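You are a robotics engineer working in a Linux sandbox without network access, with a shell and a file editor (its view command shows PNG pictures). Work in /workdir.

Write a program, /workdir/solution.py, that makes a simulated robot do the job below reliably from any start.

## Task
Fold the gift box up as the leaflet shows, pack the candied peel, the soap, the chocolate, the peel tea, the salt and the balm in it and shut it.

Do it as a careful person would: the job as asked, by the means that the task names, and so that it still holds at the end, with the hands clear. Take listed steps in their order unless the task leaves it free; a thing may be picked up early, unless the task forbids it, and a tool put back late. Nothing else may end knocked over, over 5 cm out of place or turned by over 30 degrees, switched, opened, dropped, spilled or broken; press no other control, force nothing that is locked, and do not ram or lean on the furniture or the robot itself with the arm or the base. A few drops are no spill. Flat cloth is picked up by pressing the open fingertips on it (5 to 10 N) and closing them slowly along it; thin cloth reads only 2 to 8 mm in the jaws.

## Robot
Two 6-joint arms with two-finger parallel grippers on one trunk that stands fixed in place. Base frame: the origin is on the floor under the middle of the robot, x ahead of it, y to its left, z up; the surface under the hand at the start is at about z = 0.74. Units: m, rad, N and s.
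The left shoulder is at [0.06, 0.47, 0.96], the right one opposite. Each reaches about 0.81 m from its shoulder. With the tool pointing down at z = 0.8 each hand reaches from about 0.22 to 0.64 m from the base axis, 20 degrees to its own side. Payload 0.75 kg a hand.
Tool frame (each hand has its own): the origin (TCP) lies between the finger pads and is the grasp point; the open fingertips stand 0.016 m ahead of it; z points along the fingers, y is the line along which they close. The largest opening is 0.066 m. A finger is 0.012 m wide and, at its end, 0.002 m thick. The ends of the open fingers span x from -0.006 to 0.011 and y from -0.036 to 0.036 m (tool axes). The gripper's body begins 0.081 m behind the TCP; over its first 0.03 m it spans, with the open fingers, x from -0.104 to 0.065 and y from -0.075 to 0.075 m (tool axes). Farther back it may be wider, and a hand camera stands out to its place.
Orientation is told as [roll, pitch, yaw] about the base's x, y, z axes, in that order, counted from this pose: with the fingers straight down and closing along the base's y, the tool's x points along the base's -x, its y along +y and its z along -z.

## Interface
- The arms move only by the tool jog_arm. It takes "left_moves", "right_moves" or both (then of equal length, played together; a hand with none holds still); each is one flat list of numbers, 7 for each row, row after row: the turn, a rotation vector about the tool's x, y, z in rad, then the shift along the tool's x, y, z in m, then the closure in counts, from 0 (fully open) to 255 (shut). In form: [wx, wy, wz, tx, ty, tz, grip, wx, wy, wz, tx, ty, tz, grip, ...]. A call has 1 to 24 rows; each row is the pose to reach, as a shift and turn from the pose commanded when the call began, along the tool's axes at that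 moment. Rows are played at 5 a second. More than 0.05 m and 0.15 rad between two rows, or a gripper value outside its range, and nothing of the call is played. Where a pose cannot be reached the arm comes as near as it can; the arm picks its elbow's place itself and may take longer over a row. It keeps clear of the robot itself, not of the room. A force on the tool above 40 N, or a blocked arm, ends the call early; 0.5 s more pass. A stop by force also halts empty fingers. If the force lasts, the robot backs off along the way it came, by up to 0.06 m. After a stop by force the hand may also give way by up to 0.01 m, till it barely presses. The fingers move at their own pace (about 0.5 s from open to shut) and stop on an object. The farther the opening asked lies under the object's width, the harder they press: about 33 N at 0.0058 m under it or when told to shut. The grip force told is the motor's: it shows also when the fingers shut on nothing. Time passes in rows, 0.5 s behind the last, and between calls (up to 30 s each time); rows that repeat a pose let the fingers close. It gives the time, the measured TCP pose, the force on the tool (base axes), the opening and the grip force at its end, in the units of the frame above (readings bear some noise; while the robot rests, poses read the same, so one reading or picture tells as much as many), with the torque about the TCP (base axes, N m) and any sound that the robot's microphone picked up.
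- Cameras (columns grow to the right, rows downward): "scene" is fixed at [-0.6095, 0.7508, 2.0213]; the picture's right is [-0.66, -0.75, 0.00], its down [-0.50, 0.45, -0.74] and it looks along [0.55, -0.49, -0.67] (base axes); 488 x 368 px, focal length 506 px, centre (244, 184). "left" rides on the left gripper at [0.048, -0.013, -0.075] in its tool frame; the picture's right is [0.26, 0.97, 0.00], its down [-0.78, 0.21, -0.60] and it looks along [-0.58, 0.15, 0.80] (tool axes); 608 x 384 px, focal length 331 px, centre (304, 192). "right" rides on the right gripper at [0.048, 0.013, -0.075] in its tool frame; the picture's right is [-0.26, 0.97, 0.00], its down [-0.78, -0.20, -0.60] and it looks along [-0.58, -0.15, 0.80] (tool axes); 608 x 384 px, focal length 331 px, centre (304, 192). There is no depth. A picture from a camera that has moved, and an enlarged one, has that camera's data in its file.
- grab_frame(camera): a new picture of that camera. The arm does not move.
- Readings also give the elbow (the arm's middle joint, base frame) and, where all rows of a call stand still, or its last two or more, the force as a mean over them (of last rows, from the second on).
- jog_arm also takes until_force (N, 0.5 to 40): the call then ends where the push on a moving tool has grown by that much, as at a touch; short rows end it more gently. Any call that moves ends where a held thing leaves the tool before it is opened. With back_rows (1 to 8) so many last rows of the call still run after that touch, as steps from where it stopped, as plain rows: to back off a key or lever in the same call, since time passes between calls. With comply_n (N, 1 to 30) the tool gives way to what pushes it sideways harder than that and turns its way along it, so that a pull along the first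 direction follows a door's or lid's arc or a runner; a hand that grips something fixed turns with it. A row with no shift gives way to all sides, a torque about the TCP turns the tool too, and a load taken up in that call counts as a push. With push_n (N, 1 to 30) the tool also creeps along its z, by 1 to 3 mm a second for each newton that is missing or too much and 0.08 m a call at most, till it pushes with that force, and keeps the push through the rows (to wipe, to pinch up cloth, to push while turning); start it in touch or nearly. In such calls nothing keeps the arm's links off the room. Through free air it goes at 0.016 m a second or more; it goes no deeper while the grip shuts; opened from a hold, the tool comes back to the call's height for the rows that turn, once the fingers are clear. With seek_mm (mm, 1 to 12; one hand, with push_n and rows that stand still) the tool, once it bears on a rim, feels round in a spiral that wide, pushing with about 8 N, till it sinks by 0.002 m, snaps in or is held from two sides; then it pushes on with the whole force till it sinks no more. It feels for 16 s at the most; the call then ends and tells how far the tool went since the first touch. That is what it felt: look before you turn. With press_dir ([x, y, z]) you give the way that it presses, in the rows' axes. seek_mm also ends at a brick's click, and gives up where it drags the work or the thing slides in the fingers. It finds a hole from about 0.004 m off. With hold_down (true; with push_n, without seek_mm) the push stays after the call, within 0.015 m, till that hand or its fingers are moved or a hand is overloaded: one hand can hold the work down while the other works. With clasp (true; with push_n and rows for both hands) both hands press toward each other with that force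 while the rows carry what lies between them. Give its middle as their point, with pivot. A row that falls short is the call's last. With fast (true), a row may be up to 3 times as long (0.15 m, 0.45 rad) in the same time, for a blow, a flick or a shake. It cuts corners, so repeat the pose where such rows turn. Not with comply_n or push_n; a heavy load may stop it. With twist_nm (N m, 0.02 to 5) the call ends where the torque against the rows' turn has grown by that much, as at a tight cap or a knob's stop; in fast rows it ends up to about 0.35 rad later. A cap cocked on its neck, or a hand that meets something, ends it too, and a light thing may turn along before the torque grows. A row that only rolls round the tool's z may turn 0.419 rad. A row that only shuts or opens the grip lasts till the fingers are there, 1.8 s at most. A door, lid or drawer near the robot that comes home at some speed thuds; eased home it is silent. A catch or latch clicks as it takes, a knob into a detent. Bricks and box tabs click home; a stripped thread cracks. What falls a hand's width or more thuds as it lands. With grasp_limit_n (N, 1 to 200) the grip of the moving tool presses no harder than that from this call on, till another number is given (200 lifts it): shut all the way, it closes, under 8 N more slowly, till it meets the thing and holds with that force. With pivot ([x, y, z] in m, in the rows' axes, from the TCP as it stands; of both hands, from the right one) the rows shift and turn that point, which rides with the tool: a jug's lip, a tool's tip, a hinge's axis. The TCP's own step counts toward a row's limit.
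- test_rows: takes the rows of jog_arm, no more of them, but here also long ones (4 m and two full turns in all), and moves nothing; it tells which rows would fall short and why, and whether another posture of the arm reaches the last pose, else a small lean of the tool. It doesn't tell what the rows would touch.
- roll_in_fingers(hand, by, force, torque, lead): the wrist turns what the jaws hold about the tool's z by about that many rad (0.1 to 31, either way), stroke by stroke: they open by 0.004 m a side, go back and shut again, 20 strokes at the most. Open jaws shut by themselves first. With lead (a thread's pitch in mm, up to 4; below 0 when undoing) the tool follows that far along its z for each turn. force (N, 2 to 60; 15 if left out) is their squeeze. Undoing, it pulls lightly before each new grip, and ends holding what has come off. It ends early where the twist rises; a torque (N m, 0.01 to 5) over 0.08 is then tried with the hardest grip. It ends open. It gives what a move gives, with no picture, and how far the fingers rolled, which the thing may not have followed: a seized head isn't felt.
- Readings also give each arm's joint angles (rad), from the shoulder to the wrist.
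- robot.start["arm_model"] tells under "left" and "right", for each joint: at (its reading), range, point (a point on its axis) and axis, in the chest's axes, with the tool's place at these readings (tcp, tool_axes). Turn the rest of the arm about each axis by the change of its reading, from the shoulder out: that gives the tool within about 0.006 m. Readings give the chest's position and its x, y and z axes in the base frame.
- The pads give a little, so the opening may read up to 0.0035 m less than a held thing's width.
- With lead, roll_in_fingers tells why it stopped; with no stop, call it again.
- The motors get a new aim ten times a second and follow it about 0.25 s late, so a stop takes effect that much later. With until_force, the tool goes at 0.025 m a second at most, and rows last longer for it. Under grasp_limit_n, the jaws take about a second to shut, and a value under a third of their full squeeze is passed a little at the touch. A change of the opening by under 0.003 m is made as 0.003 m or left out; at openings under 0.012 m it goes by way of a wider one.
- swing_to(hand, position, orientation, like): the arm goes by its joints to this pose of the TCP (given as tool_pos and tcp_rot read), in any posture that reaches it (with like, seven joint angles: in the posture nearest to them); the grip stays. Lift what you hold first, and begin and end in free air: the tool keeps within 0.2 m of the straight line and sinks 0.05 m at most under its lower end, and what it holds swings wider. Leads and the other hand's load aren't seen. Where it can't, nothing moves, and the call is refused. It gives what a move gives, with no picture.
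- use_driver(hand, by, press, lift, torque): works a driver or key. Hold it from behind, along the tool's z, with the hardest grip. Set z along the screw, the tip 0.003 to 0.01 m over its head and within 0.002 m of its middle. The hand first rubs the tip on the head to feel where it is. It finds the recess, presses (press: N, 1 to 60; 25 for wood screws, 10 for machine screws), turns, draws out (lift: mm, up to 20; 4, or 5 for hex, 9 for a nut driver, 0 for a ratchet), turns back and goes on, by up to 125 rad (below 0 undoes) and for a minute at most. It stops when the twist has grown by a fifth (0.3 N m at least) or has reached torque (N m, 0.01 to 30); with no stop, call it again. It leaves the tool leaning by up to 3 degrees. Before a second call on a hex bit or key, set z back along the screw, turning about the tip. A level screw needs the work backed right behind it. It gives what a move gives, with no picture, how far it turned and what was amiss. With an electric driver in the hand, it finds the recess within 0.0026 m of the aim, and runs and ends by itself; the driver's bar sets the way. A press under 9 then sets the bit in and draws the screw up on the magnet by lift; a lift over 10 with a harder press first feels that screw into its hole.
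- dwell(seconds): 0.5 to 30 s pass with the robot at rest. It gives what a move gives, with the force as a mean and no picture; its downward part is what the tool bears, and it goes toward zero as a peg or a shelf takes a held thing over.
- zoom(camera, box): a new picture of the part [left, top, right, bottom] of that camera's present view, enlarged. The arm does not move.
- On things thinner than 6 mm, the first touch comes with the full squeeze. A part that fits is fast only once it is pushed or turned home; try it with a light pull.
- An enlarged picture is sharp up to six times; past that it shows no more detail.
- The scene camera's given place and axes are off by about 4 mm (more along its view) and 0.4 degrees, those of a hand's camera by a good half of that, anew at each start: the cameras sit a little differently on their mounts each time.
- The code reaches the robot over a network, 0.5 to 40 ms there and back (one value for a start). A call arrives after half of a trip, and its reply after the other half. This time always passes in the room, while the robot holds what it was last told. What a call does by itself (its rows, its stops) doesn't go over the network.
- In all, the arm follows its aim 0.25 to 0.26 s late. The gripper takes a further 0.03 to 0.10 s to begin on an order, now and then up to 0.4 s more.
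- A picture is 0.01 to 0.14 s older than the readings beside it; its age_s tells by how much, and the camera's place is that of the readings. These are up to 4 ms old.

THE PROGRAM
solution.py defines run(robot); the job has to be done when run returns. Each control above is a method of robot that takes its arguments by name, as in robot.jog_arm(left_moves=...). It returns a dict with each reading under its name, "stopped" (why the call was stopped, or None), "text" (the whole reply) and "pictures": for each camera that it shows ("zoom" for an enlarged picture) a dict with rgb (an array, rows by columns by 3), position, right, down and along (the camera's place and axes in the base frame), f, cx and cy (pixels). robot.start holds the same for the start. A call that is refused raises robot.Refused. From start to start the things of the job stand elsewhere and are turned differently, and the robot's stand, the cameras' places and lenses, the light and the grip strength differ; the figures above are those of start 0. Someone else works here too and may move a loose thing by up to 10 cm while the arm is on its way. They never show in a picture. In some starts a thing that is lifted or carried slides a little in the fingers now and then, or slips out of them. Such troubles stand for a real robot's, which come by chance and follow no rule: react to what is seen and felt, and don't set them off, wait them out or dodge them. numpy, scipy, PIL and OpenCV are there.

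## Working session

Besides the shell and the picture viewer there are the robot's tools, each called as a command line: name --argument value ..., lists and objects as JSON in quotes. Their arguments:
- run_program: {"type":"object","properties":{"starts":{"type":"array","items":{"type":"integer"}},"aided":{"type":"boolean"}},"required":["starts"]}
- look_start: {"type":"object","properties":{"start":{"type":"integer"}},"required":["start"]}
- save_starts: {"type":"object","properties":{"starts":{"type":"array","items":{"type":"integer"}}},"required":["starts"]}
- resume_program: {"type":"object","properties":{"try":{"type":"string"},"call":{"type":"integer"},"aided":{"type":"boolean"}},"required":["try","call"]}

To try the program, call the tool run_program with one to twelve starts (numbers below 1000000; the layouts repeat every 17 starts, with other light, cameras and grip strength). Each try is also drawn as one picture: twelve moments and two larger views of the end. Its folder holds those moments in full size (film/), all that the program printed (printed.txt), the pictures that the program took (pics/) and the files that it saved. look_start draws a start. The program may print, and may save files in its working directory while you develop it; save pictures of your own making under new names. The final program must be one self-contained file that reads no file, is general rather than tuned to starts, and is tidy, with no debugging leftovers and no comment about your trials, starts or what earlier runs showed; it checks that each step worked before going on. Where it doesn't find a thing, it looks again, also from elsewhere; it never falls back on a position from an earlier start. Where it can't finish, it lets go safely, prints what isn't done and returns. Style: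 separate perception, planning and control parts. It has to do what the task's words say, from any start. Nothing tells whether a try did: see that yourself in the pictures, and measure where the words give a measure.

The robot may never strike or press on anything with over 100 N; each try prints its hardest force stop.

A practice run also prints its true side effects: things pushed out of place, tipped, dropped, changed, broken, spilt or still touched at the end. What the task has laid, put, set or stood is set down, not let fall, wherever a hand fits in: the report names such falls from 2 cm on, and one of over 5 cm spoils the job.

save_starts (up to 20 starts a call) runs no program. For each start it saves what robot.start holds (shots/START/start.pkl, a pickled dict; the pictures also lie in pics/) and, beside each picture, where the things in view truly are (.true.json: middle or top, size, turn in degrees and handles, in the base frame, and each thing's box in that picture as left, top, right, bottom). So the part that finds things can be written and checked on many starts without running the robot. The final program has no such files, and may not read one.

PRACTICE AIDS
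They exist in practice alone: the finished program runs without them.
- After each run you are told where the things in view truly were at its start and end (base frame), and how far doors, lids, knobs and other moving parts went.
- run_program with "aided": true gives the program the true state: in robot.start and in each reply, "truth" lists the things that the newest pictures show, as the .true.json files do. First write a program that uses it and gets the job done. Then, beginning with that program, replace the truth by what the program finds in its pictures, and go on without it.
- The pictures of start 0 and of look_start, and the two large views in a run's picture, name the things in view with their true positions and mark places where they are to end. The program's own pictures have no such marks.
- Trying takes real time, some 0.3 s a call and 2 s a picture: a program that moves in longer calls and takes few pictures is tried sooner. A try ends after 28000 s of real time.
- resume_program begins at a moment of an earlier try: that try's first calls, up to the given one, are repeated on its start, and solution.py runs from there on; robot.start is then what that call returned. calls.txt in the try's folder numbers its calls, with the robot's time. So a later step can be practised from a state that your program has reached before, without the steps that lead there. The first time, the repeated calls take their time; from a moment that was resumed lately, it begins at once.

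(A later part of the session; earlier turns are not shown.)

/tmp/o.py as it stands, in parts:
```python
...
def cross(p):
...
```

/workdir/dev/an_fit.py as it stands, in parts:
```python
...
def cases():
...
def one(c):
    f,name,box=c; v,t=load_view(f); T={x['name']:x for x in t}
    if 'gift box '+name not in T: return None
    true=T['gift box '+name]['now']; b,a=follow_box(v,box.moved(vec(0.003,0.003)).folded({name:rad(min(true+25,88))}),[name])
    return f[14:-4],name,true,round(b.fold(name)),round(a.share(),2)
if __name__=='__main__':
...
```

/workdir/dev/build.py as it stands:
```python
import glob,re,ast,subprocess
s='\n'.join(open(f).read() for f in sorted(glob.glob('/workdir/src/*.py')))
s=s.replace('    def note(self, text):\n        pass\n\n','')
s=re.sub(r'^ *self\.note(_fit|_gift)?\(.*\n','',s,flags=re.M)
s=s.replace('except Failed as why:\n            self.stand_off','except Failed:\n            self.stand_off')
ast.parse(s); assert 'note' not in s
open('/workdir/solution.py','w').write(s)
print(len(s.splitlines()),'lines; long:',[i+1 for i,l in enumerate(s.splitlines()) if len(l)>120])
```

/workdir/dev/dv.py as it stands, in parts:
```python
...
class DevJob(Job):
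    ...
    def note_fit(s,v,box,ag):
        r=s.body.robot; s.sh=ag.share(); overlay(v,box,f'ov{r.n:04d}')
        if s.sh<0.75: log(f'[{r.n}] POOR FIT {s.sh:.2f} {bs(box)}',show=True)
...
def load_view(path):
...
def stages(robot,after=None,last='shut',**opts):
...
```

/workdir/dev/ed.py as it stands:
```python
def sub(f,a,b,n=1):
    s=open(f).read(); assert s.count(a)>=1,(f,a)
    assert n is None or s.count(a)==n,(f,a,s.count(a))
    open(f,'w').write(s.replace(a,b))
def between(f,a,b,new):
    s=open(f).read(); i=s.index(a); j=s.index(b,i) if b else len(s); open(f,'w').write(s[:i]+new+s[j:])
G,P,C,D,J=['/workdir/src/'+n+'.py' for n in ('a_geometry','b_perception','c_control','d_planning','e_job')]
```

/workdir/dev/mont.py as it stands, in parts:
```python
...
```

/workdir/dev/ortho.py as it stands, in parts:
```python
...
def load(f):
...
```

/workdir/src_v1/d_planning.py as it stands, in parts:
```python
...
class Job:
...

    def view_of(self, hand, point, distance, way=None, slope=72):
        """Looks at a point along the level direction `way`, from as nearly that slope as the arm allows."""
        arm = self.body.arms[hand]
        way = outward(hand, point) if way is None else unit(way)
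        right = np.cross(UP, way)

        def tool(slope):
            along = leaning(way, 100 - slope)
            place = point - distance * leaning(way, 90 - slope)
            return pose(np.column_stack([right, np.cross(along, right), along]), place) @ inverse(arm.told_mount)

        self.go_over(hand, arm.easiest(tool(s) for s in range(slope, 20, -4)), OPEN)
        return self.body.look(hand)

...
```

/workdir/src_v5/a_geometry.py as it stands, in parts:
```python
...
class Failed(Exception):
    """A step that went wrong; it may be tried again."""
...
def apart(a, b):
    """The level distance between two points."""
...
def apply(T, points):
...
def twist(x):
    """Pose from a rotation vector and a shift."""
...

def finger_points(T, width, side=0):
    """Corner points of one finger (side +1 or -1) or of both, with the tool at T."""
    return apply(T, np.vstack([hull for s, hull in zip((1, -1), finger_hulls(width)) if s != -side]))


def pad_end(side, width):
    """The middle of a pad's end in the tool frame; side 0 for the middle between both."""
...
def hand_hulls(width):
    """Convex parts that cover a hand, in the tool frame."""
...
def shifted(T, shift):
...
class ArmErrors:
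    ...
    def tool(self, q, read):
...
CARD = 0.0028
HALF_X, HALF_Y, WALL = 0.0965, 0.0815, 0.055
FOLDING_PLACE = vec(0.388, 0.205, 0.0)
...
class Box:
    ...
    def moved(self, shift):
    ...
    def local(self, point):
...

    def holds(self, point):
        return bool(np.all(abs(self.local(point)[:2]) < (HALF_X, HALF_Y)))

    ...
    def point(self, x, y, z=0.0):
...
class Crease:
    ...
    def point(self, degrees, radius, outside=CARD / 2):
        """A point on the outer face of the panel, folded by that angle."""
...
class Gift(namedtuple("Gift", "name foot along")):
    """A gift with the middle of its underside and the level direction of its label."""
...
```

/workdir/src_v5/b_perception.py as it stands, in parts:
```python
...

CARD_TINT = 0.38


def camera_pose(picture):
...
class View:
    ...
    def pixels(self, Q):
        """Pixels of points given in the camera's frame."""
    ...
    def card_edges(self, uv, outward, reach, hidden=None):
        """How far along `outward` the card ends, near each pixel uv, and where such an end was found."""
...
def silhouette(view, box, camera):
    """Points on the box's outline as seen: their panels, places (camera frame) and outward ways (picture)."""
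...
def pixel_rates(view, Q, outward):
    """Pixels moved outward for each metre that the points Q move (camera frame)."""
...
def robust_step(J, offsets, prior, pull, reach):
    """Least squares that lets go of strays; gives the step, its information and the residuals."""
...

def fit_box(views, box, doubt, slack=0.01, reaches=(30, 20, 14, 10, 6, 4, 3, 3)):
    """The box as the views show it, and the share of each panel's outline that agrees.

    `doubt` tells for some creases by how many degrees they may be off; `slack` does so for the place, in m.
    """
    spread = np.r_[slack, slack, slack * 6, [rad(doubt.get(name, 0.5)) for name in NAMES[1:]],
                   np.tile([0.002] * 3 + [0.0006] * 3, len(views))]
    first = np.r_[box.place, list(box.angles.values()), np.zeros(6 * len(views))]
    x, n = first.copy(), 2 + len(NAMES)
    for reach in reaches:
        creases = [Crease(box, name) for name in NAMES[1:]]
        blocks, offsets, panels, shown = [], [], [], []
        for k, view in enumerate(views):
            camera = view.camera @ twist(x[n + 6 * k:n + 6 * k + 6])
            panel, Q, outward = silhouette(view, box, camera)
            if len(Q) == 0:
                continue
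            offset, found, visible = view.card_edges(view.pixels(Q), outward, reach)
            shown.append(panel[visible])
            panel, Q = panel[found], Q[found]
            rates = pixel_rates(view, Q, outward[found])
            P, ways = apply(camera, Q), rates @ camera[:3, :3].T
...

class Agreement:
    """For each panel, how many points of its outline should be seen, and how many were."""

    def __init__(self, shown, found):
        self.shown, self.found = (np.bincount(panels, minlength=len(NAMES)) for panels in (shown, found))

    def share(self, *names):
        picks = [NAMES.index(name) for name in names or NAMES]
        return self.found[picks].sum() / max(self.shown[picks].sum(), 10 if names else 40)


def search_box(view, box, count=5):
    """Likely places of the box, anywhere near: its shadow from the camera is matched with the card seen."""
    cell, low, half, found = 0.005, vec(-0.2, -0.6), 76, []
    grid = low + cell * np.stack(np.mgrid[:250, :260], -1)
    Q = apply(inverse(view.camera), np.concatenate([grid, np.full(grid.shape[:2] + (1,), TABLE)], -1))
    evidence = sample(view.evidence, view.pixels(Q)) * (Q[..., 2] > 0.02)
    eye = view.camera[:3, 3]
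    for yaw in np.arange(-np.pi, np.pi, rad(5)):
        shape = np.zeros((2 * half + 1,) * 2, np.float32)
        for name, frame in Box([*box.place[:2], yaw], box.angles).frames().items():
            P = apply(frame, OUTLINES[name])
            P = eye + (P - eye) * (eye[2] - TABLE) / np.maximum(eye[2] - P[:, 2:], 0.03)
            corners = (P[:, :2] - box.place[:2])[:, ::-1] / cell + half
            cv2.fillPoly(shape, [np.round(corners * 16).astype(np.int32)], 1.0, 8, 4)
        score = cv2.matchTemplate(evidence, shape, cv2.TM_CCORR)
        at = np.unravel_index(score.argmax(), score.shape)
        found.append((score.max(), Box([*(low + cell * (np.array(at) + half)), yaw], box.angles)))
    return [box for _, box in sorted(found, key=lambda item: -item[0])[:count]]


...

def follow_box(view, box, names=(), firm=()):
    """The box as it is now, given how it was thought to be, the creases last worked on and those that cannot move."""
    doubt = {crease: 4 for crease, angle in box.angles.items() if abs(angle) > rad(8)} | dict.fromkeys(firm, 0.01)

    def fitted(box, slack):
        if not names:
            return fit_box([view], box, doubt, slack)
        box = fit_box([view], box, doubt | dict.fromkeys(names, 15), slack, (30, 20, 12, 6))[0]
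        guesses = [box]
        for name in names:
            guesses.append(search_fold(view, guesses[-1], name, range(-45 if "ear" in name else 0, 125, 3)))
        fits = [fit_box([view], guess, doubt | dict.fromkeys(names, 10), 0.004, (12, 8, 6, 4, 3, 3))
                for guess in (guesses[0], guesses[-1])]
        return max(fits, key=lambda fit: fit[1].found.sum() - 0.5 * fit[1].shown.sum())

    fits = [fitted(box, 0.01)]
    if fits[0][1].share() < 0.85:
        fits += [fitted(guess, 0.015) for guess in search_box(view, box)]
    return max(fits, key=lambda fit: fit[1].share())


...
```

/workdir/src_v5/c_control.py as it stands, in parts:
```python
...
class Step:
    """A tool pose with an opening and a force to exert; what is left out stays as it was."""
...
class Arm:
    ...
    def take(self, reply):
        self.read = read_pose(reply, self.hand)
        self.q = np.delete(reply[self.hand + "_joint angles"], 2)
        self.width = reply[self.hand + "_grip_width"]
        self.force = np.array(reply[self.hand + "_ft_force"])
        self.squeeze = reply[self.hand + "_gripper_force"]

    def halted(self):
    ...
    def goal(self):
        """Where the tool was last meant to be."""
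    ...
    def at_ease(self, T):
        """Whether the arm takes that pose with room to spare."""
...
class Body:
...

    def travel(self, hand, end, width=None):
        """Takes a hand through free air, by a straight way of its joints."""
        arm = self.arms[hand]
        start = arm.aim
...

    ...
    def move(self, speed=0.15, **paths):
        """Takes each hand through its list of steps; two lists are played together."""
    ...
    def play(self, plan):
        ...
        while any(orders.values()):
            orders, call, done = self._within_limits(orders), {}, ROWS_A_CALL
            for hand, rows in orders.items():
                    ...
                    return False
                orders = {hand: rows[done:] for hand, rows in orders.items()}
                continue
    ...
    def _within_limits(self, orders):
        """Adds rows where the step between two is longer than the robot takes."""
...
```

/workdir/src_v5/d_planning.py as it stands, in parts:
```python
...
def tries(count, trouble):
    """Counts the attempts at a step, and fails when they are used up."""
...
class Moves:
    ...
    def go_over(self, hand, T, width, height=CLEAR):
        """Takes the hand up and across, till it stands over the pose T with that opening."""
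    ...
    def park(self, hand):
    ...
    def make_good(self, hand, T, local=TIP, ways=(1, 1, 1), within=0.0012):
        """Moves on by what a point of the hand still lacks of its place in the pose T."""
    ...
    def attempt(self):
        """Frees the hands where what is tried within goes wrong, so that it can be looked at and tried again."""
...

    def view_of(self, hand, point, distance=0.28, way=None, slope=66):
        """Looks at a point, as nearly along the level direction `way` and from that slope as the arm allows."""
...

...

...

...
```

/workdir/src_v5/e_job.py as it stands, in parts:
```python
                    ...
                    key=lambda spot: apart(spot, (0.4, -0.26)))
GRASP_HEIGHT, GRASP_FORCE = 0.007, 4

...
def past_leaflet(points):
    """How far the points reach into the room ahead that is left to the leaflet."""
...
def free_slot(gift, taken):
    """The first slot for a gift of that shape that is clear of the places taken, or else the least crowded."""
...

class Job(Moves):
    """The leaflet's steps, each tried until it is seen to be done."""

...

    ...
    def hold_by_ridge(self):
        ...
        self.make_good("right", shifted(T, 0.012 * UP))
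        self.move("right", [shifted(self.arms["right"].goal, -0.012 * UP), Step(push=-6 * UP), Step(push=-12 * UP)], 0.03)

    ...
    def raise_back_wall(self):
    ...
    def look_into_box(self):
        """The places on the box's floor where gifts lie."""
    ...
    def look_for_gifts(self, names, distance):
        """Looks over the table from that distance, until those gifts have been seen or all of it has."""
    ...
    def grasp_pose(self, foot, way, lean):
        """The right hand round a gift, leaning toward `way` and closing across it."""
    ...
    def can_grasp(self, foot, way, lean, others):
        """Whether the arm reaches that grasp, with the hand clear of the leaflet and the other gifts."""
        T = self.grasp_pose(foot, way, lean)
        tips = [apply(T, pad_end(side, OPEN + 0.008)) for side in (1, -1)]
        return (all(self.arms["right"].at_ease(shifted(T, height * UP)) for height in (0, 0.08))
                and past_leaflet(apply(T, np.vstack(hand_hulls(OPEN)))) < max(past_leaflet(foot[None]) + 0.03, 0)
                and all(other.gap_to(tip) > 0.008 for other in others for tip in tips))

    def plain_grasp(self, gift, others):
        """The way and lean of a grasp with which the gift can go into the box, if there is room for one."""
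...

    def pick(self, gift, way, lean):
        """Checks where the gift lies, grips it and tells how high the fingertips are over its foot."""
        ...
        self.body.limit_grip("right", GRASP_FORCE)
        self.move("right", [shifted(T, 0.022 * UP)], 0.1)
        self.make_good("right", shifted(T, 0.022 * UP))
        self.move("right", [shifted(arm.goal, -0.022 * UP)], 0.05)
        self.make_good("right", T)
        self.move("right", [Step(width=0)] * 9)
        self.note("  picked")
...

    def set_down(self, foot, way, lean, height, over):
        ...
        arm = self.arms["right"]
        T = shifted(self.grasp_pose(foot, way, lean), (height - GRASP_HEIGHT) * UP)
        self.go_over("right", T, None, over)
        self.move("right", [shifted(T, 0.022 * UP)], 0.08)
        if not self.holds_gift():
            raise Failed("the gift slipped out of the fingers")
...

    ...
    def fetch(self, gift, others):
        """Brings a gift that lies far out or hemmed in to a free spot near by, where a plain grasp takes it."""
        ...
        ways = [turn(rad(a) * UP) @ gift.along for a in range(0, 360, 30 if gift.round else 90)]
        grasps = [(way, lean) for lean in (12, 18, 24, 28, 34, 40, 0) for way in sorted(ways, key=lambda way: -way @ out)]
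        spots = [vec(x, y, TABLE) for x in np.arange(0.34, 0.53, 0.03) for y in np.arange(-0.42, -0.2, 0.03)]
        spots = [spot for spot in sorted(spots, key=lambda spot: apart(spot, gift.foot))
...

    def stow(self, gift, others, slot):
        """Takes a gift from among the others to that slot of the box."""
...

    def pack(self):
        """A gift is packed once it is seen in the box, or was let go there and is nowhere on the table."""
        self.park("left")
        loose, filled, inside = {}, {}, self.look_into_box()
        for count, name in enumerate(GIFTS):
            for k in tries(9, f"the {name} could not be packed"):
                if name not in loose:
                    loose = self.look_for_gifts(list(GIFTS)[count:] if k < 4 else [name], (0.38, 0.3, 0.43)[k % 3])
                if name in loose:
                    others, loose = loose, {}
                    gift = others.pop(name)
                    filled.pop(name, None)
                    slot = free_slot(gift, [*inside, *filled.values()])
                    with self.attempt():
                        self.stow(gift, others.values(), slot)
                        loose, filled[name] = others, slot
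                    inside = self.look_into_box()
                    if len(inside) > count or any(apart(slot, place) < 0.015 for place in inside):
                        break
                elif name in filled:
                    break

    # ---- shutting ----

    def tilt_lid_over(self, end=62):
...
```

```bash
cd /workdir && grep -E "^(105[0-9]|106[0-5]) " runs/098_start212/track.txt | cut -c1-170; grep -A3 "^\[1053\]" runs/098_start212/log.txt | cut -c1-150; grep -E "^(92[5-9]|93[0-5]) " runs/104_start215/track.txt | cut -c1-170
```

```text
1050 r q=[0.38, 0.75, 1.15, -0.0, 0.81, 0.06] d=[-2, -4, 2, -1, -2, -5] e=[0.7, -1.7, 1.7] F=[-12, -4, 0] push=[0, 0, 0] w=65.9 | 
1051 r q=[0.38, 0.8, 1.18, -0.01, 0.74, 0.07] d=[-2, -4, 2, 1, 1, -2] e=[0.3, -1.6, 1.7] F=[2, 0, 3] push=[0, 0, 0] w=65.9 | 
1055 r q=[0.37, 0.98, 0.97, -0.0, 0.76, 0.06] d=[3, -5, -1, -5, 4, 6] e=[-0.0, 1.0, 2.3] F=[-15, -4, 3] push=[0, 0, 0] w=65.9 | 
1056 r q=[0.37, 0.98, 0.97, -0.0, 0.76, 0.06] d=[2, -1, -6, -3, 2, -1] e=[1.3, 1.1, 2.4] F=[-8, -3, 2] push=[0, 0, 0] w=65.9 | 
1057 r q=[0.37, 0.98, 0.98, -0.0, 0.75, 0.06] d=[1, 4, -1, 0, -2, -6] e=[-0.0, 0.3, -2.3] F=[11, 5, -3] push=[0, 0, 0] w=65.9 | 
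1058 r q=[0.37, 0.98, 0.97, -0.0, 0.77, 0.06] d=[0, 3, -1, 0, 3, -7] e=[-0.2, -0.2, -1.7] F=[0, 1, -5] push=[0, 0, 0] w=65.9 | 
1059 r q=[0.37, 1.02, 0.97, -0.0, 0.73, 0.06] d=[0, -7, -7, 1, 0, -5] e=[2.9, 1.1, 6.3] F=[-4, -1, 4] push=[0, 0, 0] w=65.9 | 
1060 r q=[0.37, 1.02, 0.99, -0.01, 0.71, 0.06] d=[-1, -1, -5, 1, 1, -3] e=[1.9, 0.2, 2.6] F=[4, 2, 6] push=[0, 0, 0] w=65.9 | 
1061 r q=[0.38, 1.02, 0.98, -0.01, 0.71, 0.06] d=[0, -1, -3, -3, 3, 5] e=[0.9, -0.9, 1.0] F=[-6, -2, 1] push=[0, 0, 0] w=65.9 | 
1062 r q=[0.38, 1.02, 0.97, -0.01, 0.72, 0.07] d=[-2, -3, -1, -4, -1, 10] e=[1.6, -1.3, 2.1] F=[-14, -6, 4] push=[0, 0, 0] w=65.9 | 
1063 r q=[0.38, 1.02, 0.97, -0.01, 0.72, 0.07] d=[-2, 0, -8, -6, 3, 7] e=[2.3, -0.5, 2.4] F=[1, -1, 2] push=[0, 0, 0] w=43.6 | 
1064 r q=[0.38, 0.95, 0.97, -0.0, 0.79, 0.06] d=[-1, 6, -6, -3, 3, 9] e=[0.7, -1.0, -2.0] F=[1, 0, -5] push=[0, 0, 0] w=43.6 | 
1065 r q=[0.49, 0.56, 1.74, -0.14, 0.43, 0.3] d=[2, -2, 1, -11, 3, 11] e=[-0.1, -0.4, 0.5] F=[9, 4, -6] push=[0, 0, 0] w=43.6 | 
[1053] glance balm far=[ 658.9 -236.6] near=[ 659.8 -236.1] true=[0.665, -0.231, 0.748]
[1063]   picked: R w=43.6 sq=4 F=2 e=[ 2.3 -0.5  2.4] | 
[1071]   down: R w=43.6 sq=4 F=4 e=[-0.6 -1.9 -1.4] | 
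[1078] glance balm far=[ 520. -240.] near=[ 519.9 -242.6] true=[0.525, -0.238, 0.748]
928 r q=[0.43, 0.81, 1.27, 0.26, 1.04, -1.48] d=[-3, -1, 1, 0, 2, -3] e=[0.3, -1.5, 0.4] F=[-8, -5, 2] push=[0, 0, 0] w=65.8 | 
929 r q=[0.43, 0.81, 1.27, 0.26, 1.04, -1.48] d=[-1, 4, -10, 0, 4, -1] e=[2.2, 0.8, 0.9] F=[-8, -4, 2] push=[0, 0, 0] w=65.8 | 
930 r q=[0.43, 0.8, 1.28, 0.26, 1.03, -1.49] d=[1, -1, 5, -1, -3, 5] e=[-0.7, -0.1, -0.9] F=[10, 5, -3] push=[0, 0, 0] w=65.8 | 
931 r q=[0.43, 0.81, 1.27, 0.26, 1.04, -1.48] d=[2, -7, 4, 1, -5, 1] e=[-0.1, 0.5, 1.5] F=[-6, -3, 0] push=[0, 0, 0] w=65.8 | 
932 r q=[0.43, 0.81, 1.27, 0.26, 1.04, -1.49] d=[2, -6, -4, 3, -1, -6] e=[1.5, 2.4, 4.1] F=[1, 2, 2] push=[0, 0, 0] w=65.8 | 
933 r q=[0.43, 0.85, 1.27, 0.27, 1.0, -1.5] d=[2, -2, 2, -2, -4, -5] e=[-0.1, 1.0, 0.4] F=[0, 1, 1] push=[0, 0, 0] w=65.8 | 
934 r q=[0.43, 0.85, 1.27, 0.27, 1.0, -1.5] d=[2, 0, 7, 5, -7, -12] e=[-1.6, 1.3, -2.1] F=[2, 1, 2] push=[0, 0, 0] w=41.7 | 
935 r q=[0.43, 0.73, 1.24, 0.25, 1.15, -1.46] d=[3, 3, -5, -1, -3, -1] e=[0.9, 1.7, -0.3] F=[0, 1, -4] push=[0, 0, 0] w=41.7 | 
```

```bash
cd /workdir/dev && python3 dev_dummy 2>/dev/null; grep -n "share(\|\.found\|\.shown" dv.py an_fit.py an_g3.py | cut -c1-160; python3 - <<'EOF'
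from ed import *
# geometry
sub(G,"HALF_X, HALF_Y, WALL = 0.0965, 0.0815, 0.055","HALF_X, HALF_Y = 0.0965, 0.0815")
sub(G,'''    def holds(self, point):
        return bool(np.all(abs(self.local(point)[:2]) < (HALF_X, HALF_Y)))''','''    def holds(self, point, margin=0.0):
        """Whether a point lies over the box's floor, or within that margin of it."""
        return bool(np.all(abs(self.local(point)[:2]) - margin < (HALF_X, HALF_Y)))''')
sub(G,"def finger_points(T, width, side=0):","def finger_points(T, width, side):")
# perception
between(P,"class Agreement:","def search_box","")
sub(P,'''def fit_box(views, box, doubt, slack=0.01, reaches=(30, 20, 14, 10, 6, 4, 3, 3)):
    """The box as the views show it, and the share of each panel's outline that agrees.
''','''class Agreement(namedtuple("Agreement", "shown found")):
    """How many points of the box's outline should be seen, and how many were."""

    @property
    def share(self):
        return self.found / max(self.shown, 40)


def fit_box(view, box, doubt, slack, reaches=(30, 20, 14, 10, 6, 4, 3, 3)):
    """The box as the view shows it, and how well its outline agrees.
''')
between(P,"    spread = np.r_[slack, slack, slack * 6,","def search_box",'''    spread = np.r_[slack, slack, slack * 6, [rad(doubt.get(name, 0.5)) for name in NAMES[1:]], CAMERA_SLACK]
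    first = np.r_[box.place, list(box.angles.values()), np.zeros(6)]
    x = first.copy()
    for reach in reaches:
        camera = view.camera @ twist(x[-6:])
        panel, Q, outward = silhouette(view, box, camera)
        if len(Q) < 20:
            return box, Agreement(0, 0)
        offsets, found, visible = view.card_edges(view.pixels(Q), outward, reach)
        if found.sum() < 20:
            return box, Agreement(0, 0)
        panel, Q = panel[found], Q[found]
        rates = pixel_rates(view, Q, outward[found])
        P, ways = apply(camera, Q), rates @ camera[:3, :3].T
        by_yaw = (np.cross(UP, P - box.point(0, 0)) * ways).sum(1)
        by_folds = [(np.cross(crease.axis, P - crease.hinge) * ways).sum(1)
                    for crease in (Crease(box, name) for name in NAMES[1:])]
        J = np.column_stack([ways[:, :2], by_yaw, np.transpose(by_folds) * MOVES[panel, 1:], -np.cross(Q, rates), -rates])
        step, _, rest = robust_step(J, offsets[found], np.diag(4 / spread ** 2), first - x, reach)
        x += step
        box = Box(x[:3], dict(zip(NAMES[1:], x[3:-6])))
    return box, Agreement(visible.sum(), (abs(rest) < 1.5).sum())


''')
sub(P,"CARD_TINT = 0.38\n","CARD_TINT = 0.38\nCAMERA_SLACK = [0.002] * 3 + [0.0006] * 3\n")
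sub(P,"fit_box([view],","fit_box(view,",None)
sub(P,"fit[1].found.sum() - 0.5 * fit[1].shown.sum()","fit[1].found - 0.5 * fit[1].shown")
sub(P,".share()",".share",None); sub(D,".share()",".share",None)
sub(P,"def follow_box(view, box, names=(), firm=()):","def follow_box(view, box, names, firm):")
# control
sub(C,'''        self.force = np.array(reply[self.hand + "_ft_force"])
        self.squeeze = reply[self.hand + "_gripper_force"]
''','')
sub(C,"def travel(self, hand, end, width=None):","def travel(self, hand, end, width):")
sub(C,"orders, call, done = self._within_limits(orders), {}, ROWS_A_CALL","orders, call = self._within_limits(orders), {}")
sub(C,"rows[done:]","rows[ROWS_A_CALL:]")
sub(D,"def view_of(self, hand, point, distance=0.28, way=None","def view_of(self, hand, point, distance, way=None")
# job
sub(J,'''        self.move("right", [shifted(self.arms["right"].goal, -0.012 * UP), Step(push=-6 * UP), Step(push=-12 * UP)], 0.03)''',
'''        down = shifted(self.arms["right"].goal, -0.012 * UP)
        self.move("right", [down, Step(push=-6 * UP), Step(push=-12 * UP)], 0.03)''')
sub(J,'''        """Whether the arm reaches that grasp, with the hand clear of the leaflet and the other gifts."""
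        T = self.grasp_pose(foot, way, lean)
        tips = [apply(T, pad_end(side, OPEN + 0.008)) for side in (1, -1)]
        return (all(self.arms["right"].at_ease(shifted(T, height * UP)) for height in (0, 0.08))
                and past_leaflet(apply(T, np.vstack(hand_hulls(OPEN)))) < max(past_leaflet(foot[None]) + 0.03, 0)
''','''        """Whether the arm reaches that grasp, with the hand clear of the leaflet, the box and the other gifts."""
        T = self.grasp_pose(foot, way, lean)
        corners = apply(T, np.vstack(hand_hulls(OPEN)))
        tips = [apply(T, pad_end(side, OPEN + 0.008)) for side in (1, -1)]
        return (all(self.arms["right"].at_ease(shifted(T, height * UP)) for height in (0, 0.08))
                and past_leaflet(corners) < max(past_leaflet(foot[None]) + 0.03, 0)
                and not any(self.box.holds(corner, 0.004) for corner in corners if corner[2] < TABLE + RIDGE_Z + 0.006)
''')
sub(J,'''    def pick(self, gift, way, lean):''','''    def lower(self, T, speed):
        """The right hand, close over the pose T, comes down to it, but does not press on what lies in its way."""
        arm = self.arms["right"]
        self.make_good("right", shifted(T, HOVER * UP))
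        self.move("right", [shifted(arm.goal, -HOVER * UP)], speed)
        if arm.tool[2, 3] > arm.goal[2, 3] + 0.008:
            raise Failed("something lies under the right hand")

    def pick(self, gift, way, lean):''')
sub(J,'''        self.move("right", [shifted(T, 0.022 * UP)], 0.1)
        self.make_good("right", shifted(T, 0.022 * UP))
        self.move("right", [shifted(arm.goal, -0.022 * UP)], 0.05)
''','''        self.move("right", [shifted(T, HOVER * UP)], 0.1)
        self.lower(T, 0.05)
''')
sub(J,'''        T = shifted(self.grasp_pose(foot, way, lean), (height - GRASP_HEIGHT) * UP)
        self.go_over("right", T, None, over)
        self.move("right", [shifted(T, 0.022 * UP)], 0.08)
''','''        T = shifted(self.grasp_pose(foot, way, lean), (height - GRASP_HEIGHT - 0.0005) * UP)
        self.go_over("right", T, None, over)
        self.move("right", [shifted(T, HOVER * UP)], 0.08)
''')
sub(J,'''        self.make_good("right", shifted(T, 0.022 * UP))
        self.move("right", [shifted(arm.goal, -0.0225 * UP)], 0.04)
        self.make_good("right", shifted(T, -0.0005 * UP), ways=(0, 0, 1))
''','''        self.lower(T, 0.04)
        self.make_good("right", T, ways=(0, 0, 1))
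''')
sub(J,"GRASP_HEIGHT, GRASP_FORCE = 0.007, 4","GRASP_HEIGHT, GRASP_FORCE, HOVER = 0.007, 4, 0.022")
sub(J,'''        grasps = [(way, lean) for lean in (12, 18, 24, 28, 34, 40, 0) for way in sorted(ways, key=lambda way: -way @ out)]
''','''        ways.sort(key=lambda way: -way @ out)
        grasps = [(way, lean) for lean in (12, 18, 24, 28, 34, 40, 0) for way in ways]
''')
sub('dv.py',"s.sh=ag.share()","s.sh=ag.share")
open('dv.py','a').write('''
_take=Arm.take
def _take_more(s,reply):
    _take(s,reply); s.force=np.array(reply[s.hand+'_ft_force']); s.squeeze=reply[s.hand+'_gripper_force']
Arm.take=_take_more
''')
EOF
cd .. && python3 dev/build.py && cat dev/load.py dev/an_fit.py | cut -c1-220
```

```text
dv.py:70:        r=s.body.robot; s.sh=ag.share(); overlay(v,box,f'ov{r.n:04d}')
an_fit.py:19:    return f[14:-4],name,true,round(b.fold(name)),round(a.share(),2)
1990 lines; long: [618]
"""dev: load all src files in one namespace"""
import glob
for _f in sorted(glob.glob('/workdir/src/*.py')):
    exec(compile(open(_f).read(),_f,'exec'),globals())
np.set_printoptions(precision=1,suppress=True,linewidth=200)
from dv import *
import glob,sys
from multiprocessing import Pool
# refit every flat-panel survey from the state before it
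def cases():
  for d in sorted(glob.glob('/workdir/runs/'+sys.argv[1])):
    prev=None
    for l in open(d+'/log.txt'):
        m=re.match(r'\[(\d+)\] ([^:]+): \(([-\d.]+),([-\d.]+),([-\d.]+)\) (.*)sh=',l)
        if not m: continue
        box=mk(float(m[3])/1000,float(m[4])/1000,float(m[5]),**{k:float(v) for k,v in re.findall(r'(\w+)=(-?\d+)',m[6])})
        f=re.match(r'(.*) force',m[2])
        if f and prev: yield d+f'/view{int(m[1]):04d}.pkl',f[1],box
        prev=box
def one(c):
    f,name,box=c; v,t=load_view(f); T={x['name']:x for x in t}
    if 'gift box '+name not in T: return None
    true=T['gift box '+name]['now']; b,a=follow_box(v,box.moved(vec(0.003,0.003)).folded({name:rad(min(true+25,88))}),[name])
    return f[14:-4],name,true,round(b.fold(name)),round(a.share(),2)
if __name__=='__main__':
    cv2.setNumThreads(1)
    with Pool() as p: R=[r for r in p.map(one,list(cases())) if r]
    e=np.array([r[3]-r[2] for r in R]); print(len(R),np.percentile(abs(e),[50,90,99]),np.mean([r[4] for r in R]))
    for r in R:
        if abs(r[3]-r[2])>7: print(r)
```

```bash
cd /workdir/dev && python3 - <<'EOF'
from ed import *
sub(P,'''        by_folds = [(np.cross(crease.axis, P - crease.hinge) * ways).sum(1)
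                    for crease in (Crease(box, name) for name in NAMES[1:])]
        J = np.column_stack([ways[:, :2], by_yaw, np.transpose(by_folds) * MOVES[panel, 1:], -np.cross(Q, rates), -rates])
''','''        creases = [Crease(box, name) for name in NAMES[1:]]
        by_folds = np.transpose([(np.cross(crease.axis, P - crease.hinge) * ways).sum(1) for crease in creases])
        J = np.column_stack([ways[:, :2], by_yaw, by_folds * MOVES[panel, 1:], -np.cross(Q, rates), -rates])
''')
sub('an_fit.py',"[name])\n    return","[name],())\n    return"); sub('an_fit.py',"a.share()","a.share")
EOF
cat > an_same.py <<'EOF'
import sys; sys.argv=['x','104_start21[4-7]']
from an_fit import *
old={}
for f in sorted(glob.glob('/workdir/src_v5/*.py')): exec(compile(open(f).read(),f,'exec'),old)
def both(c):
    f,name,box=c; v,t=load_view(f); g=box.moved(vec(0.003,0.003))
    b,a=follow_box(v,g,[name],()); b0,a0=old['follow_box'](v,g,[name],())
    return max(abs(b.place-b0.place).max(),max(abs(b.angles[n]-b0.angles[n]) for n in b.angles)),abs(a.share-a0.share())
cv2.setNumThreads(1)
with Pool() as p: R=np.array(p.map(both,list(cases())))
print(len(R),R.max(0))
EOF
python3 an_same.py; cat > an_near.py <<'EOF'
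from dv import *
n,S=pickle.load(open('/workdir/runs/104_start214/raise_back_wall.pkl','rb'))
J=Job(S['B']); J.box=S['box']; J.transfer=lambda *a:None
for name in ('soap','salt'):
  for gap in (0.0,0.005,0.01,0.02,0.04):
    res=[]
    for x in (-0.08,-0.03,0.03,0.09):
      for a in range(0,180,15):
        al=vec(np.cos(rad(a)),np.sin(rad(a)),0); k=GIFTS[name]
        ext=k.width/2 if name=='salt' else abs(al[1])*k.length/2+abs(al[0])*k.width/2
        g=Gift(name,J.box.point(x,-HALF_Y-0.0015-gap-ext,-CARD/2),al)
        if J.plain_grasp(g,[]): res.append('P')
        else:
            try: J.fetch(g,[]); res.append('f')
            except Failed: res.append('-')
      res.append(' ')
    print(name,gap,''.join(res))
EOF
python3 an_near.py
```

```text
78 [0. 0.]
soap 0.0 fffPPPPPPPff fffPPPPPPPff fffPPPPPPPff fffPPPPPPPPf 
soap 0.005 ffPPPPPPPPPf fffPPPPPPPPf fffPPPPPPPPf fffPPPPPPPPf 
soap 0.01 ffPPPPPPPPPf ffPPPPPPPPPf ffPPPPPPPPPf ffPPPPPPPPPf 
soap 0.02 PPPPPPPPPPPf ffPPPPPPPPPf ffPPPPPPPPPf PPPPPPPPPPPP 
soap 0.04 PPPPPPPPPPPP PPPPPPPPPPPP PPPPPPPPPPPP PPPPPPPPPPPP 
salt 0.0 PPPPPPPPPPPP PPPPPPPPPPPP PPPPPPPPPPPP PPPPPPPPPPPP 
salt 0.005 PPPPPPPPPPPP PPPPPPPPPPPP PPPPPPPPPPPP PPPPPPPPPPPP 
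salt 0.01 PPPPPPPPPPPP PPPPPPPPPPPP PPPPPPPPPPPP PPPPPPPPPPPP 
salt 0.02 PPPPPPPPPPPP PPPPPPPPPPPP PPPPPPPPPPPP PPPPPPPPPPPP 
salt 0.04 PPPPPPPPPPPP PPPPPPPPPPPP PPPPPPPPPPPP PPPPPPPPPPPP 
```

```bash
cd /workdir && cat > solution.py <<'EOF'
import sys; sys.path.insert(0,'/workdir/dev')
from dv import *
press={'candied peel','balm'}
drops={'soap':(-0.03,-0.118),'chocolate':(0.0,-0.068),'peel tea':(0.035,0.005),'salt':(-0.04,-0.092)}
_g=Job.glance
def glance(s,gift,T):
    seen=_g(s,gift,T); s.now=gift.name
    if gift.name not in press: return seen
    press.discard(gift.name)
    return seen._replace(foot=seen.foot+0.033*T[:3,1])
Job.glance=glance
_s=Job.set_down
def set_down(s,foot,way,lean,height,over):
    if over>0.08 and s.now in drops:
        s.go_over('right',s.grasp_pose(s.box.point(*drops.pop(s.now)),way,lean),None,over)
        s.move('right',[Step(width=0.056)]*5+[Step(width=0)]*9)
    return _s(s,foot,way,lean,height,over)
Job.set_down=set_down
def run(robot):
    stages(robot,'104_start214/raise_back_wall','shut')
EOF
cp solution.py dev/t_drop.py
```

```text
(no output)
```

resume_program --try "104_start214" --call 853 --aided true

```text
start 214: the program ran to its end; ended at 2013 s after 666 calls; force stops 0; side effects: gift chocolate was dropped, not set down; chocolate was let fall 5 cm into its place; picture: runs/106_start214/film.png
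truly, at the start (base frame, m): gift box middle [0.428, 0.044, 0.741], turned -16.0 degrees; candied peel middle [0.308, -0.198, 0.749], turned -66.0 degrees; gift box inside top [0.428, 0.045, 0.743], turned -16.0 degrees; soap middle [0.424, -0.257, 0.749], turned -59.0 degrees; chocolate middle [0.573, -0.305, 0.748], turned -68.0 degrees; peel tea middle [0.324, -0.322, 0.749], turned -48.0 degrees; salt middle [0.442, -0.396, 0.749], turned -65.0 degrees; balm middle [0.574, -0.399, 0.748], turned -69.0 degrees; gift box left front ear middle [0.279, -0.026, 0.741], turned to -0.0 degrees (shut 90.0, open 0.0); gift box left side middle [0.309, 0.078, 0.741], turned to 0.0 degrees (shut 90.0, open 0.0); gift box front wall middle [0.398, -0.062, 0.741], turned to -0.0 degrees (shut 90.0, open 0.0); gift box wall top middle [0.389, -0.091, 0.741], turned to -0.0 degrees (shut 90.0, open 0.0); gift box inner wall middle [0.381, -0.12, 0.741], turned to -0.0 degrees (shut 90.0, open 0.0); gift box left back ear middle [0.338, 0.181, 0.741], turned to 0.0 degrees (shut 90.0, open 0.0); gift box back wall middle [0.458, 0.149, 0.741], turned to -0.0 degrees (shut 90.0, open 0.0); gift box right front ear middle [0.518, -0.094, 0.741], turned to -0.0 degrees (shut 90.0, open 0.0)
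truly, at the end (base frame, m): gift box middle [0.354, -0.023, 0.741], turned 1.0 degrees; candied peel middle [0.414, -0.046, 0.752], turned -179.0 degrees; gift box inside top [0.354, -0.021, 0.743], turned 1.0 degrees; soap middle [0.297, -0.049, 0.752], turned 1.0 degrees; chocolate middle [0.349, -0.057, 0.751], turned 2.0 degrees; peel tea middle [0.324, -0.322, 0.749], turned -48.0 degrees; salt middle [0.442, -0.396, 0.749], turned -65.0 degrees; balm middle [0.574, -0.399, 0.748], turned -69.0 degrees; gift box lid flap middle [0.351, 0.185, 0.921], turned to 59.5 degrees (shut 90.0, open 0.0); gift box lid middle [0.352, 0.146, 0.839], turned to 9.9 degrees (shut 90.0, open 0.0); gift box left lid wing middle [0.261, 0.131, 0.855], turned to 93.4 degrees (shut 90.0, open 0.0); gift box right lid wing middle [0.443, 0.133, 0.855], turned to 92.9 degrees (shut 90.0, open 0.0); gift box back wall middle [0.352, 0.079, 0.76], turned to 42.3 degrees (shut 90.0, open 0.0); gift box left back ear middle [0.285, 0.054, 0.77], turned to 90.1 degrees (shut 90.0, open 0.0); gift box right back ear middle [0.42, 0.056, 0.77], turned to 90.1 degrees (shut 90.0, open 0.0)
truly, parts that move: gift box left front ear turns from 90 (shut) to 0 (open) degrees: -0 at the start, -0 to -0 on the way, -0 at the end; gift box left side turns from 90 (shut) to 0 (open) degrees: 0 at the start, 0 to 89 on the way, 89 at the end; gift box front wall turns from 90 (shut) to 0 (open) degrees: -0 at the start, -0 to 89.5 on the way, 89.5 at the end; gift box wall top turns from 90 (shut) to 0 (open) degrees: -0 at the start, -0 to 81.7 on the way, 81.6 at the end; gift box inner wall turns from 90 (shut) to 0 (open) degrees: -0 at the start, -0 to 97.5 on the way, 97.5 at the end;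 gift box left back ear turns from 90 (shut) to 0 (open) degrees: 0 at the start, 0 to 90.1 on the way, 90.1 at the end; gift box back wall turns from 90 (shut) to 0 (open) degrees: -0 at the start, -0 to 43 on the way, 42.3 at the end; gift box right front ear turns from 90 (shut) to 0 (open) degrees: -0 at the start, -0 to 89.6 on the way, 89.6 at the end
FAILED 1519 the chocolate could not be packed
```

```bash
cd /workdir && sed -E 's/ (RS|LS|RBE|LBE|RFE|LFE|FW|WT|IW|RW|LW|FLAP|BW|LID)=[-0-9.]+//g; s/ +/ /g' runs/106_start214/log.txt | cut -c1-170; ls runs/106_start214/ov* | head -8
```

```text
[857] packed []: (359.1,-20.2,0.6) sh=0.95 | box [0.354, -0.021, 0.741] y0 t0
[867] glance candied peel far=[ 312.4 -197.5] near=[ 313.2 -198.3] true=[0.308, -0.198, 0.749]
[873] MISSED something lies under the right hand: (359.1,-20.2,0.6) sh=0.95 | box [0.354, -0.021, 0.741] y0 t0
[879] packed []: (359.4,-20.5,0.6) sh=0.95 | box [0.354, -0.021, 0.741] y0 t0
[904] glance candied peel far=[ 315.6 -194.1] near=[ 316.5 -194.3] true=[0.312, -0.194, 0.749]
[914] picked: R w=41.5 sq=3 F=5 e=[0. 0.1 0.3] | 
[922] down: R w=41.8 sq=4 F=11 e=[-1.7 0.8 0.1] | 
[928] packed [('cand', [57.0, -22.0])]: (359.3,-21.3,0.5) sh=0.95 | box [0.354, -0.022, 0.741] y0 t0
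[932] glance soap far=[ 427.4 -256.5] near=[ 427.9 -254.2] true=[0.424, -0.257, 0.749]
[937] picked: R w=39.7 sq=6 F=5 e=[ 0.5 -0. -0.8] | 
[942] MISSED the gift slipped out of the fingers: (359.3,-21.3,0.5) sh=0.95 | box [0.354, -0.022, 0.741] y0 t0
[948] packed [('cand', [59.0, -22.0])]: (358.9,-21.0,0.5) sh=0.95 | box [0.354, -0.022, 0.741] y0 t0
[976] glance soap far=[ 330.2 -142.2] near=[ 332.2 -142.7] true=[0.325, -0.141, 0.749]
[986] picked: R w=52.2 sq=4 F=1 e=[-1.7 0.3 -1.9] | 
[992] down: R w=52.2 sq=4 F=4 e=[2.3 1. 1.2] | 
[999] glance soap far=[ 340. -210.] near=[ 342.5 -205.5] true=[0.338, -0.206, 0.749]
[1011] picked: R w=39.7 sq=5 F=1 e=[ 1.9 3.2 -0.6] | 
[1017] down: R w=39.7 sq=5 F=6 e=[-1.7 -1.2 0.5] | 
[1023] packed [('soap', [-57.0, -26.0]), ('cand', [57.0, -22.0])]: (358.7,-22.1,0.9) sh=0.95 | box [0.354, -0.023, 0.741] y1 t0
[1027] glance chocolate far=[ 574.8 -304.4] near=[ 575. -303.5] true=[0.573, -0.305, 0.748]
[1038] picked: R w=51.6 sq=6 F=1 e=[ 1. -0.8 0.5] | 
[1043] down: R w=51.6 sq=6 F=8 e=[ 0.8 -0.2 -0.5] | 
[1050] glance chocolate far=[ 520. -300.] near=[ 521.7 -298.3] true=[0.518, -0.3, 0.748]
[1061] picked: R w=41.8 sq=4 F=7 e=[0.9 0.4 1.3] | 
[1066] MISSED the gift slipped out of the fingers: (358.7,-22.1,0.9) sh=0.95 | box [0.354, -0.023, 0.741] y1 t0
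[1072] packed [('cand', [57.0, -22.0]), ('soap', [-57.0, -26.0])]: (359.0,-22.3,0.9) sh=0.95 | box [0.354, -0.023, 0.741] y1 t0
FAILED 1519 the chocolate could not be packed
runs/106_start214/ov0857.png
runs/106_start214/ov0879.png
runs/106_start214/ov0928.png
runs/106_start214/ov0948.png
runs/106_start214/ov1023.png
runs/106_start214/ov1072.png
```

View /workdir/runs/106_start214/ov1072.png

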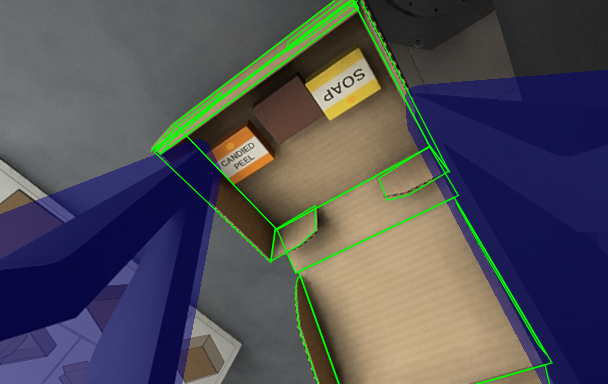

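```bash
cd /workdir/dev && python3 - <<'EOF'
from ed import *
between(J,"    def lower(self, T, speed):","    def pick(self",'''    def lower(self, T, speed):
        """The right hand, close over the pose T, comes down to it; tells whether nothing lay in its way."""
        arm = self.arms["right"]
        self.make_good("right", shifted(T, HOVER * UP))
        self.move("right", [shifted(arm.goal, -HOVER * UP)], speed)
        return arm.tool[2, 3] < arm.goal[2, 3] + 0.008

''')
sub(J,'''        self.lower(T, 0.05)
''','''        if not self.lower(T, 0.05):
            raise Failed(f"the fingers came down on the {gift.name}")
''')
sub(J,'''        self.lower(T, 0.04)
        self.make_good("right", T, ways=(0, 0, 1))
''','''        if self.lower(T, 0.04):
            self.make_good("right", T, ways=(0, 0, 1))
''')
between(J,"    def pack(self):","    # ---- shutting ----",'''    def pack(self):
        """A gift is packed once it is seen in the box, or was taken there and stays gone from the table."""
        self.park("left")
        loose, filled, inside = {}, {}, self.look_into_box()
        for count, name in enumerate(GIFTS):
            for k in tries(9, f"the {name} could not be packed"):
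                if name not in loose:
                    loose = self.look_for_gifts(list(GIFTS)[count:] if k < 4 else [name], (0.38, 0.3, 0.43)[k % 3])
                if name in loose:
                    others, loose = loose, {}
                    gift = others.pop(name)
                    filled.pop(name, None)
                    slot = filled[name] = free_slot(gift, [*inside, *filled.values()])
                    with self.attempt():
                        self.stow(gift, others.values(), slot)
                        loose = others
                    before, inside = inside, self.look_into_box()
                    if len(inside) > count or (lies_at(slot, inside) and not lies_at(slot, before)):
                        break
                elif name in filled and k >= 3:
                    print(f"The {name} is no longer on the table, but its label was not seen in the box.")
                    break

''')
sub(J,'''class Job(Moves):''','''def lies_at(slot, places):
    return any(apart(slot, place) < 0.015 for place in places)


class Job(Moves):''')
EOF
cd .. && cp dev/t_drop.py solution.py
```

```text
(no output)
```

resume_program --try "104_start214" --call 853 --aided true

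```text
start 214: the program ran to its end; ended at 2192 s after 770 calls; force stops 0; side effects: gift chocolate was dropped, not set down; gift tea was dropped, not set down; chocolate was let fall 7 cm into its place; peel tea was let fall 6 cm into its place; picture: runs/107_start214/film.png
truly, at the start (base frame, m): gift box middle [0.428, 0.044, 0.741], turned -16.0 degrees; candied peel middle [0.308, -0.198, 0.749], turned -66.0 degrees; gift box inside top [0.428, 0.045, 0.743], turned -16.0 degrees; soap middle [0.424, -0.257, 0.749], turned -59.0 degrees; chocolate middle [0.573, -0.305, 0.748], turned -68.0 degrees; peel tea middle [0.324, -0.322, 0.749], turned -48.0 degrees; salt middle [0.442, -0.396, 0.749], turned -65.0 degrees; balm middle [0.574, -0.399, 0.748], turned -69.0 degrees; gift box left front ear middle [0.279, -0.026, 0.741], turned to -0.0 degrees (shut 90.0, open 0.0); gift box left side middle [0.309, 0.078, 0.741], turned to 0.0 degrees (shut 90.0, open 0.0); gift box front wall middle [0.398, -0.062, 0.741], turned to -0.0 degrees (shut 90.0, open 0.0); gift box wall top middle [0.389, -0.091, 0.741], turned to -0.0 degrees (shut 90.0, open 0.0); gift box inner wall middle [0.381, -0.12, 0.741], turned to -0.0 degrees (shut 90.0, open 0.0); gift box left back ear middle [0.338, 0.181, 0.741], turned to 0.0 degrees (shut 90.0, open 0.0); gift box back wall middle [0.458, 0.149, 0.741], turned to -0.0 degrees (shut 90.0, open 0.0); gift box right front ear middle [0.518, -0.094, 0.741], turned to -0.0 degrees (shut 90.0, open 0.0)
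truly, at the end (base frame, m): gift box wall top middle [0.353, -0.105, 0.797], turned to 81.6 degrees (shut 90.0, open 0.0); gift box front wall middle [0.353, -0.109, 0.769], turned to 89.5 degrees (shut 90.0, open 0.0); gift box lid flap middle [0.353, -0.097, 0.77], turned to 86.5 degrees (shut 90.0, open 0.0); gift box back wall middle [0.352, 0.056, 0.769], turned to 87.8 degrees (shut 90.0, open 0.0); gift box lid middle [0.352, -0.02, 0.795], turned to 93.3 degrees (shut 90.0, open 0.0); gift box left lid wing middle [0.261, -0.023, 0.774], turned to 92.9 degrees (shut 90.0, open 0.0); gift box left side middle [0.256, -0.028, 0.769], turned to 89.5 degrees (shut 90.0, open 0.0); gift box right side middle [0.449, -0.026, 0.769], turned to 89.5 degrees (shut 90.0, open 0.0)
truly, parts that move: gift box left front ear turns from 90 (shut) to 0 (open) degrees: -0 at the start, -0 to -0 on the way, -0 at the end; gift box left side turns from 90 (shut) to 0 (open) degrees: 0 at the start, 0 to 89.5 on the way, 89.5 at the end; gift box front wall turns from 90 (shut) to 0 (open) degrees: -0 at the start, -0 to 90.5 on the way, 89.5 at the end; gift box wall top turns from 90 (shut) to 0 (open) degrees: -0 at the start, -0 to 81.7 on the way, 81.6 at the end; gift box inner wall turns from 90 (shut) to 0 (open) degrees: -0 at the start, -0 to 97.6 on the way, 97.6 at the end; gift box left back ear turns from 90 (shut) to 0 (open) degrees: 0 at the start, 0 to 90.1 on the way, 89.7 at the end; gift box back wall turns from 90 (shut) to 0 (open) degrees: -0 at the start, -0 to 90.5 on the way, 87.8 at the end; gift box right front ear turns from 90 (shut) to 0 (open) degrees: -0 at the start, -0 to 89.6 on the way, 89.6 at the end
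The chocolate is no longer on the table, but its label was not seen in the box.
The peel tea is no longer on the table, but its label was not seen in the box.
```

```bash
cd /workdir && sed -E 's/ (RS|LS|RBE|LBE|RFE|LFE|FW|WT|IW|RW|LW|FLAP|BW|LID)=[-0-9.]+//g; s/ +/ /g' runs/107_start214/log.txt | awk '/1066|CKPT/{p=1} p' | grep -E "packed|MISS|glance|down|CKPT" | cut -c1-150; python3 dev/mont.py 3 0.7 $(ls runs/107_start214/ov*.png | tail -8 | head -6)
```

```text
CKPT pack 1585 box [0.352, -0.024, 0.741] y0 t0
[1614] down: L w=0.0 sq=14 F=7 e=[ 2.2 0.6 -1.4] R w=60.6 sq=1 F=5 e=[ 1.8 -0.6 0.4] | 
CKPT shut 1623 box [0.352, -0.027, 0.741] y0 t0
```

View /workdir/m.png

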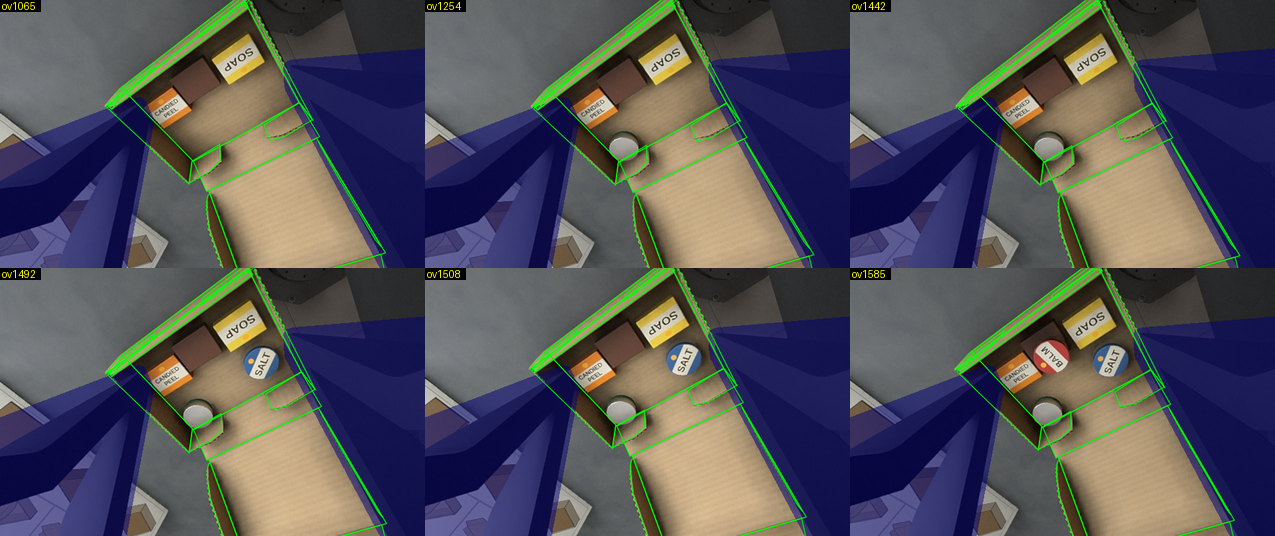

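```bash
cd /workdir && grep "CKPT raise" runs/104_start22[02]/log.txt | cut -c1-70 && cat > solution.py <<'EOF'
import sys; sys.path.insert(0,'/workdir/dev')
import load; load.GRASP_FORCE=12
from dv import *
def run(robot):
    stages(robot,'104_start222/raise_back_wall','pack')
EOF
```

```text
runs/104_start220/log.txt:CKPT raise_back_wall 800 box [0.36, -0.017, 
runs/104_start222/log.txt:CKPT raise_back_wall 815 box [0.36, -0.026, 
```

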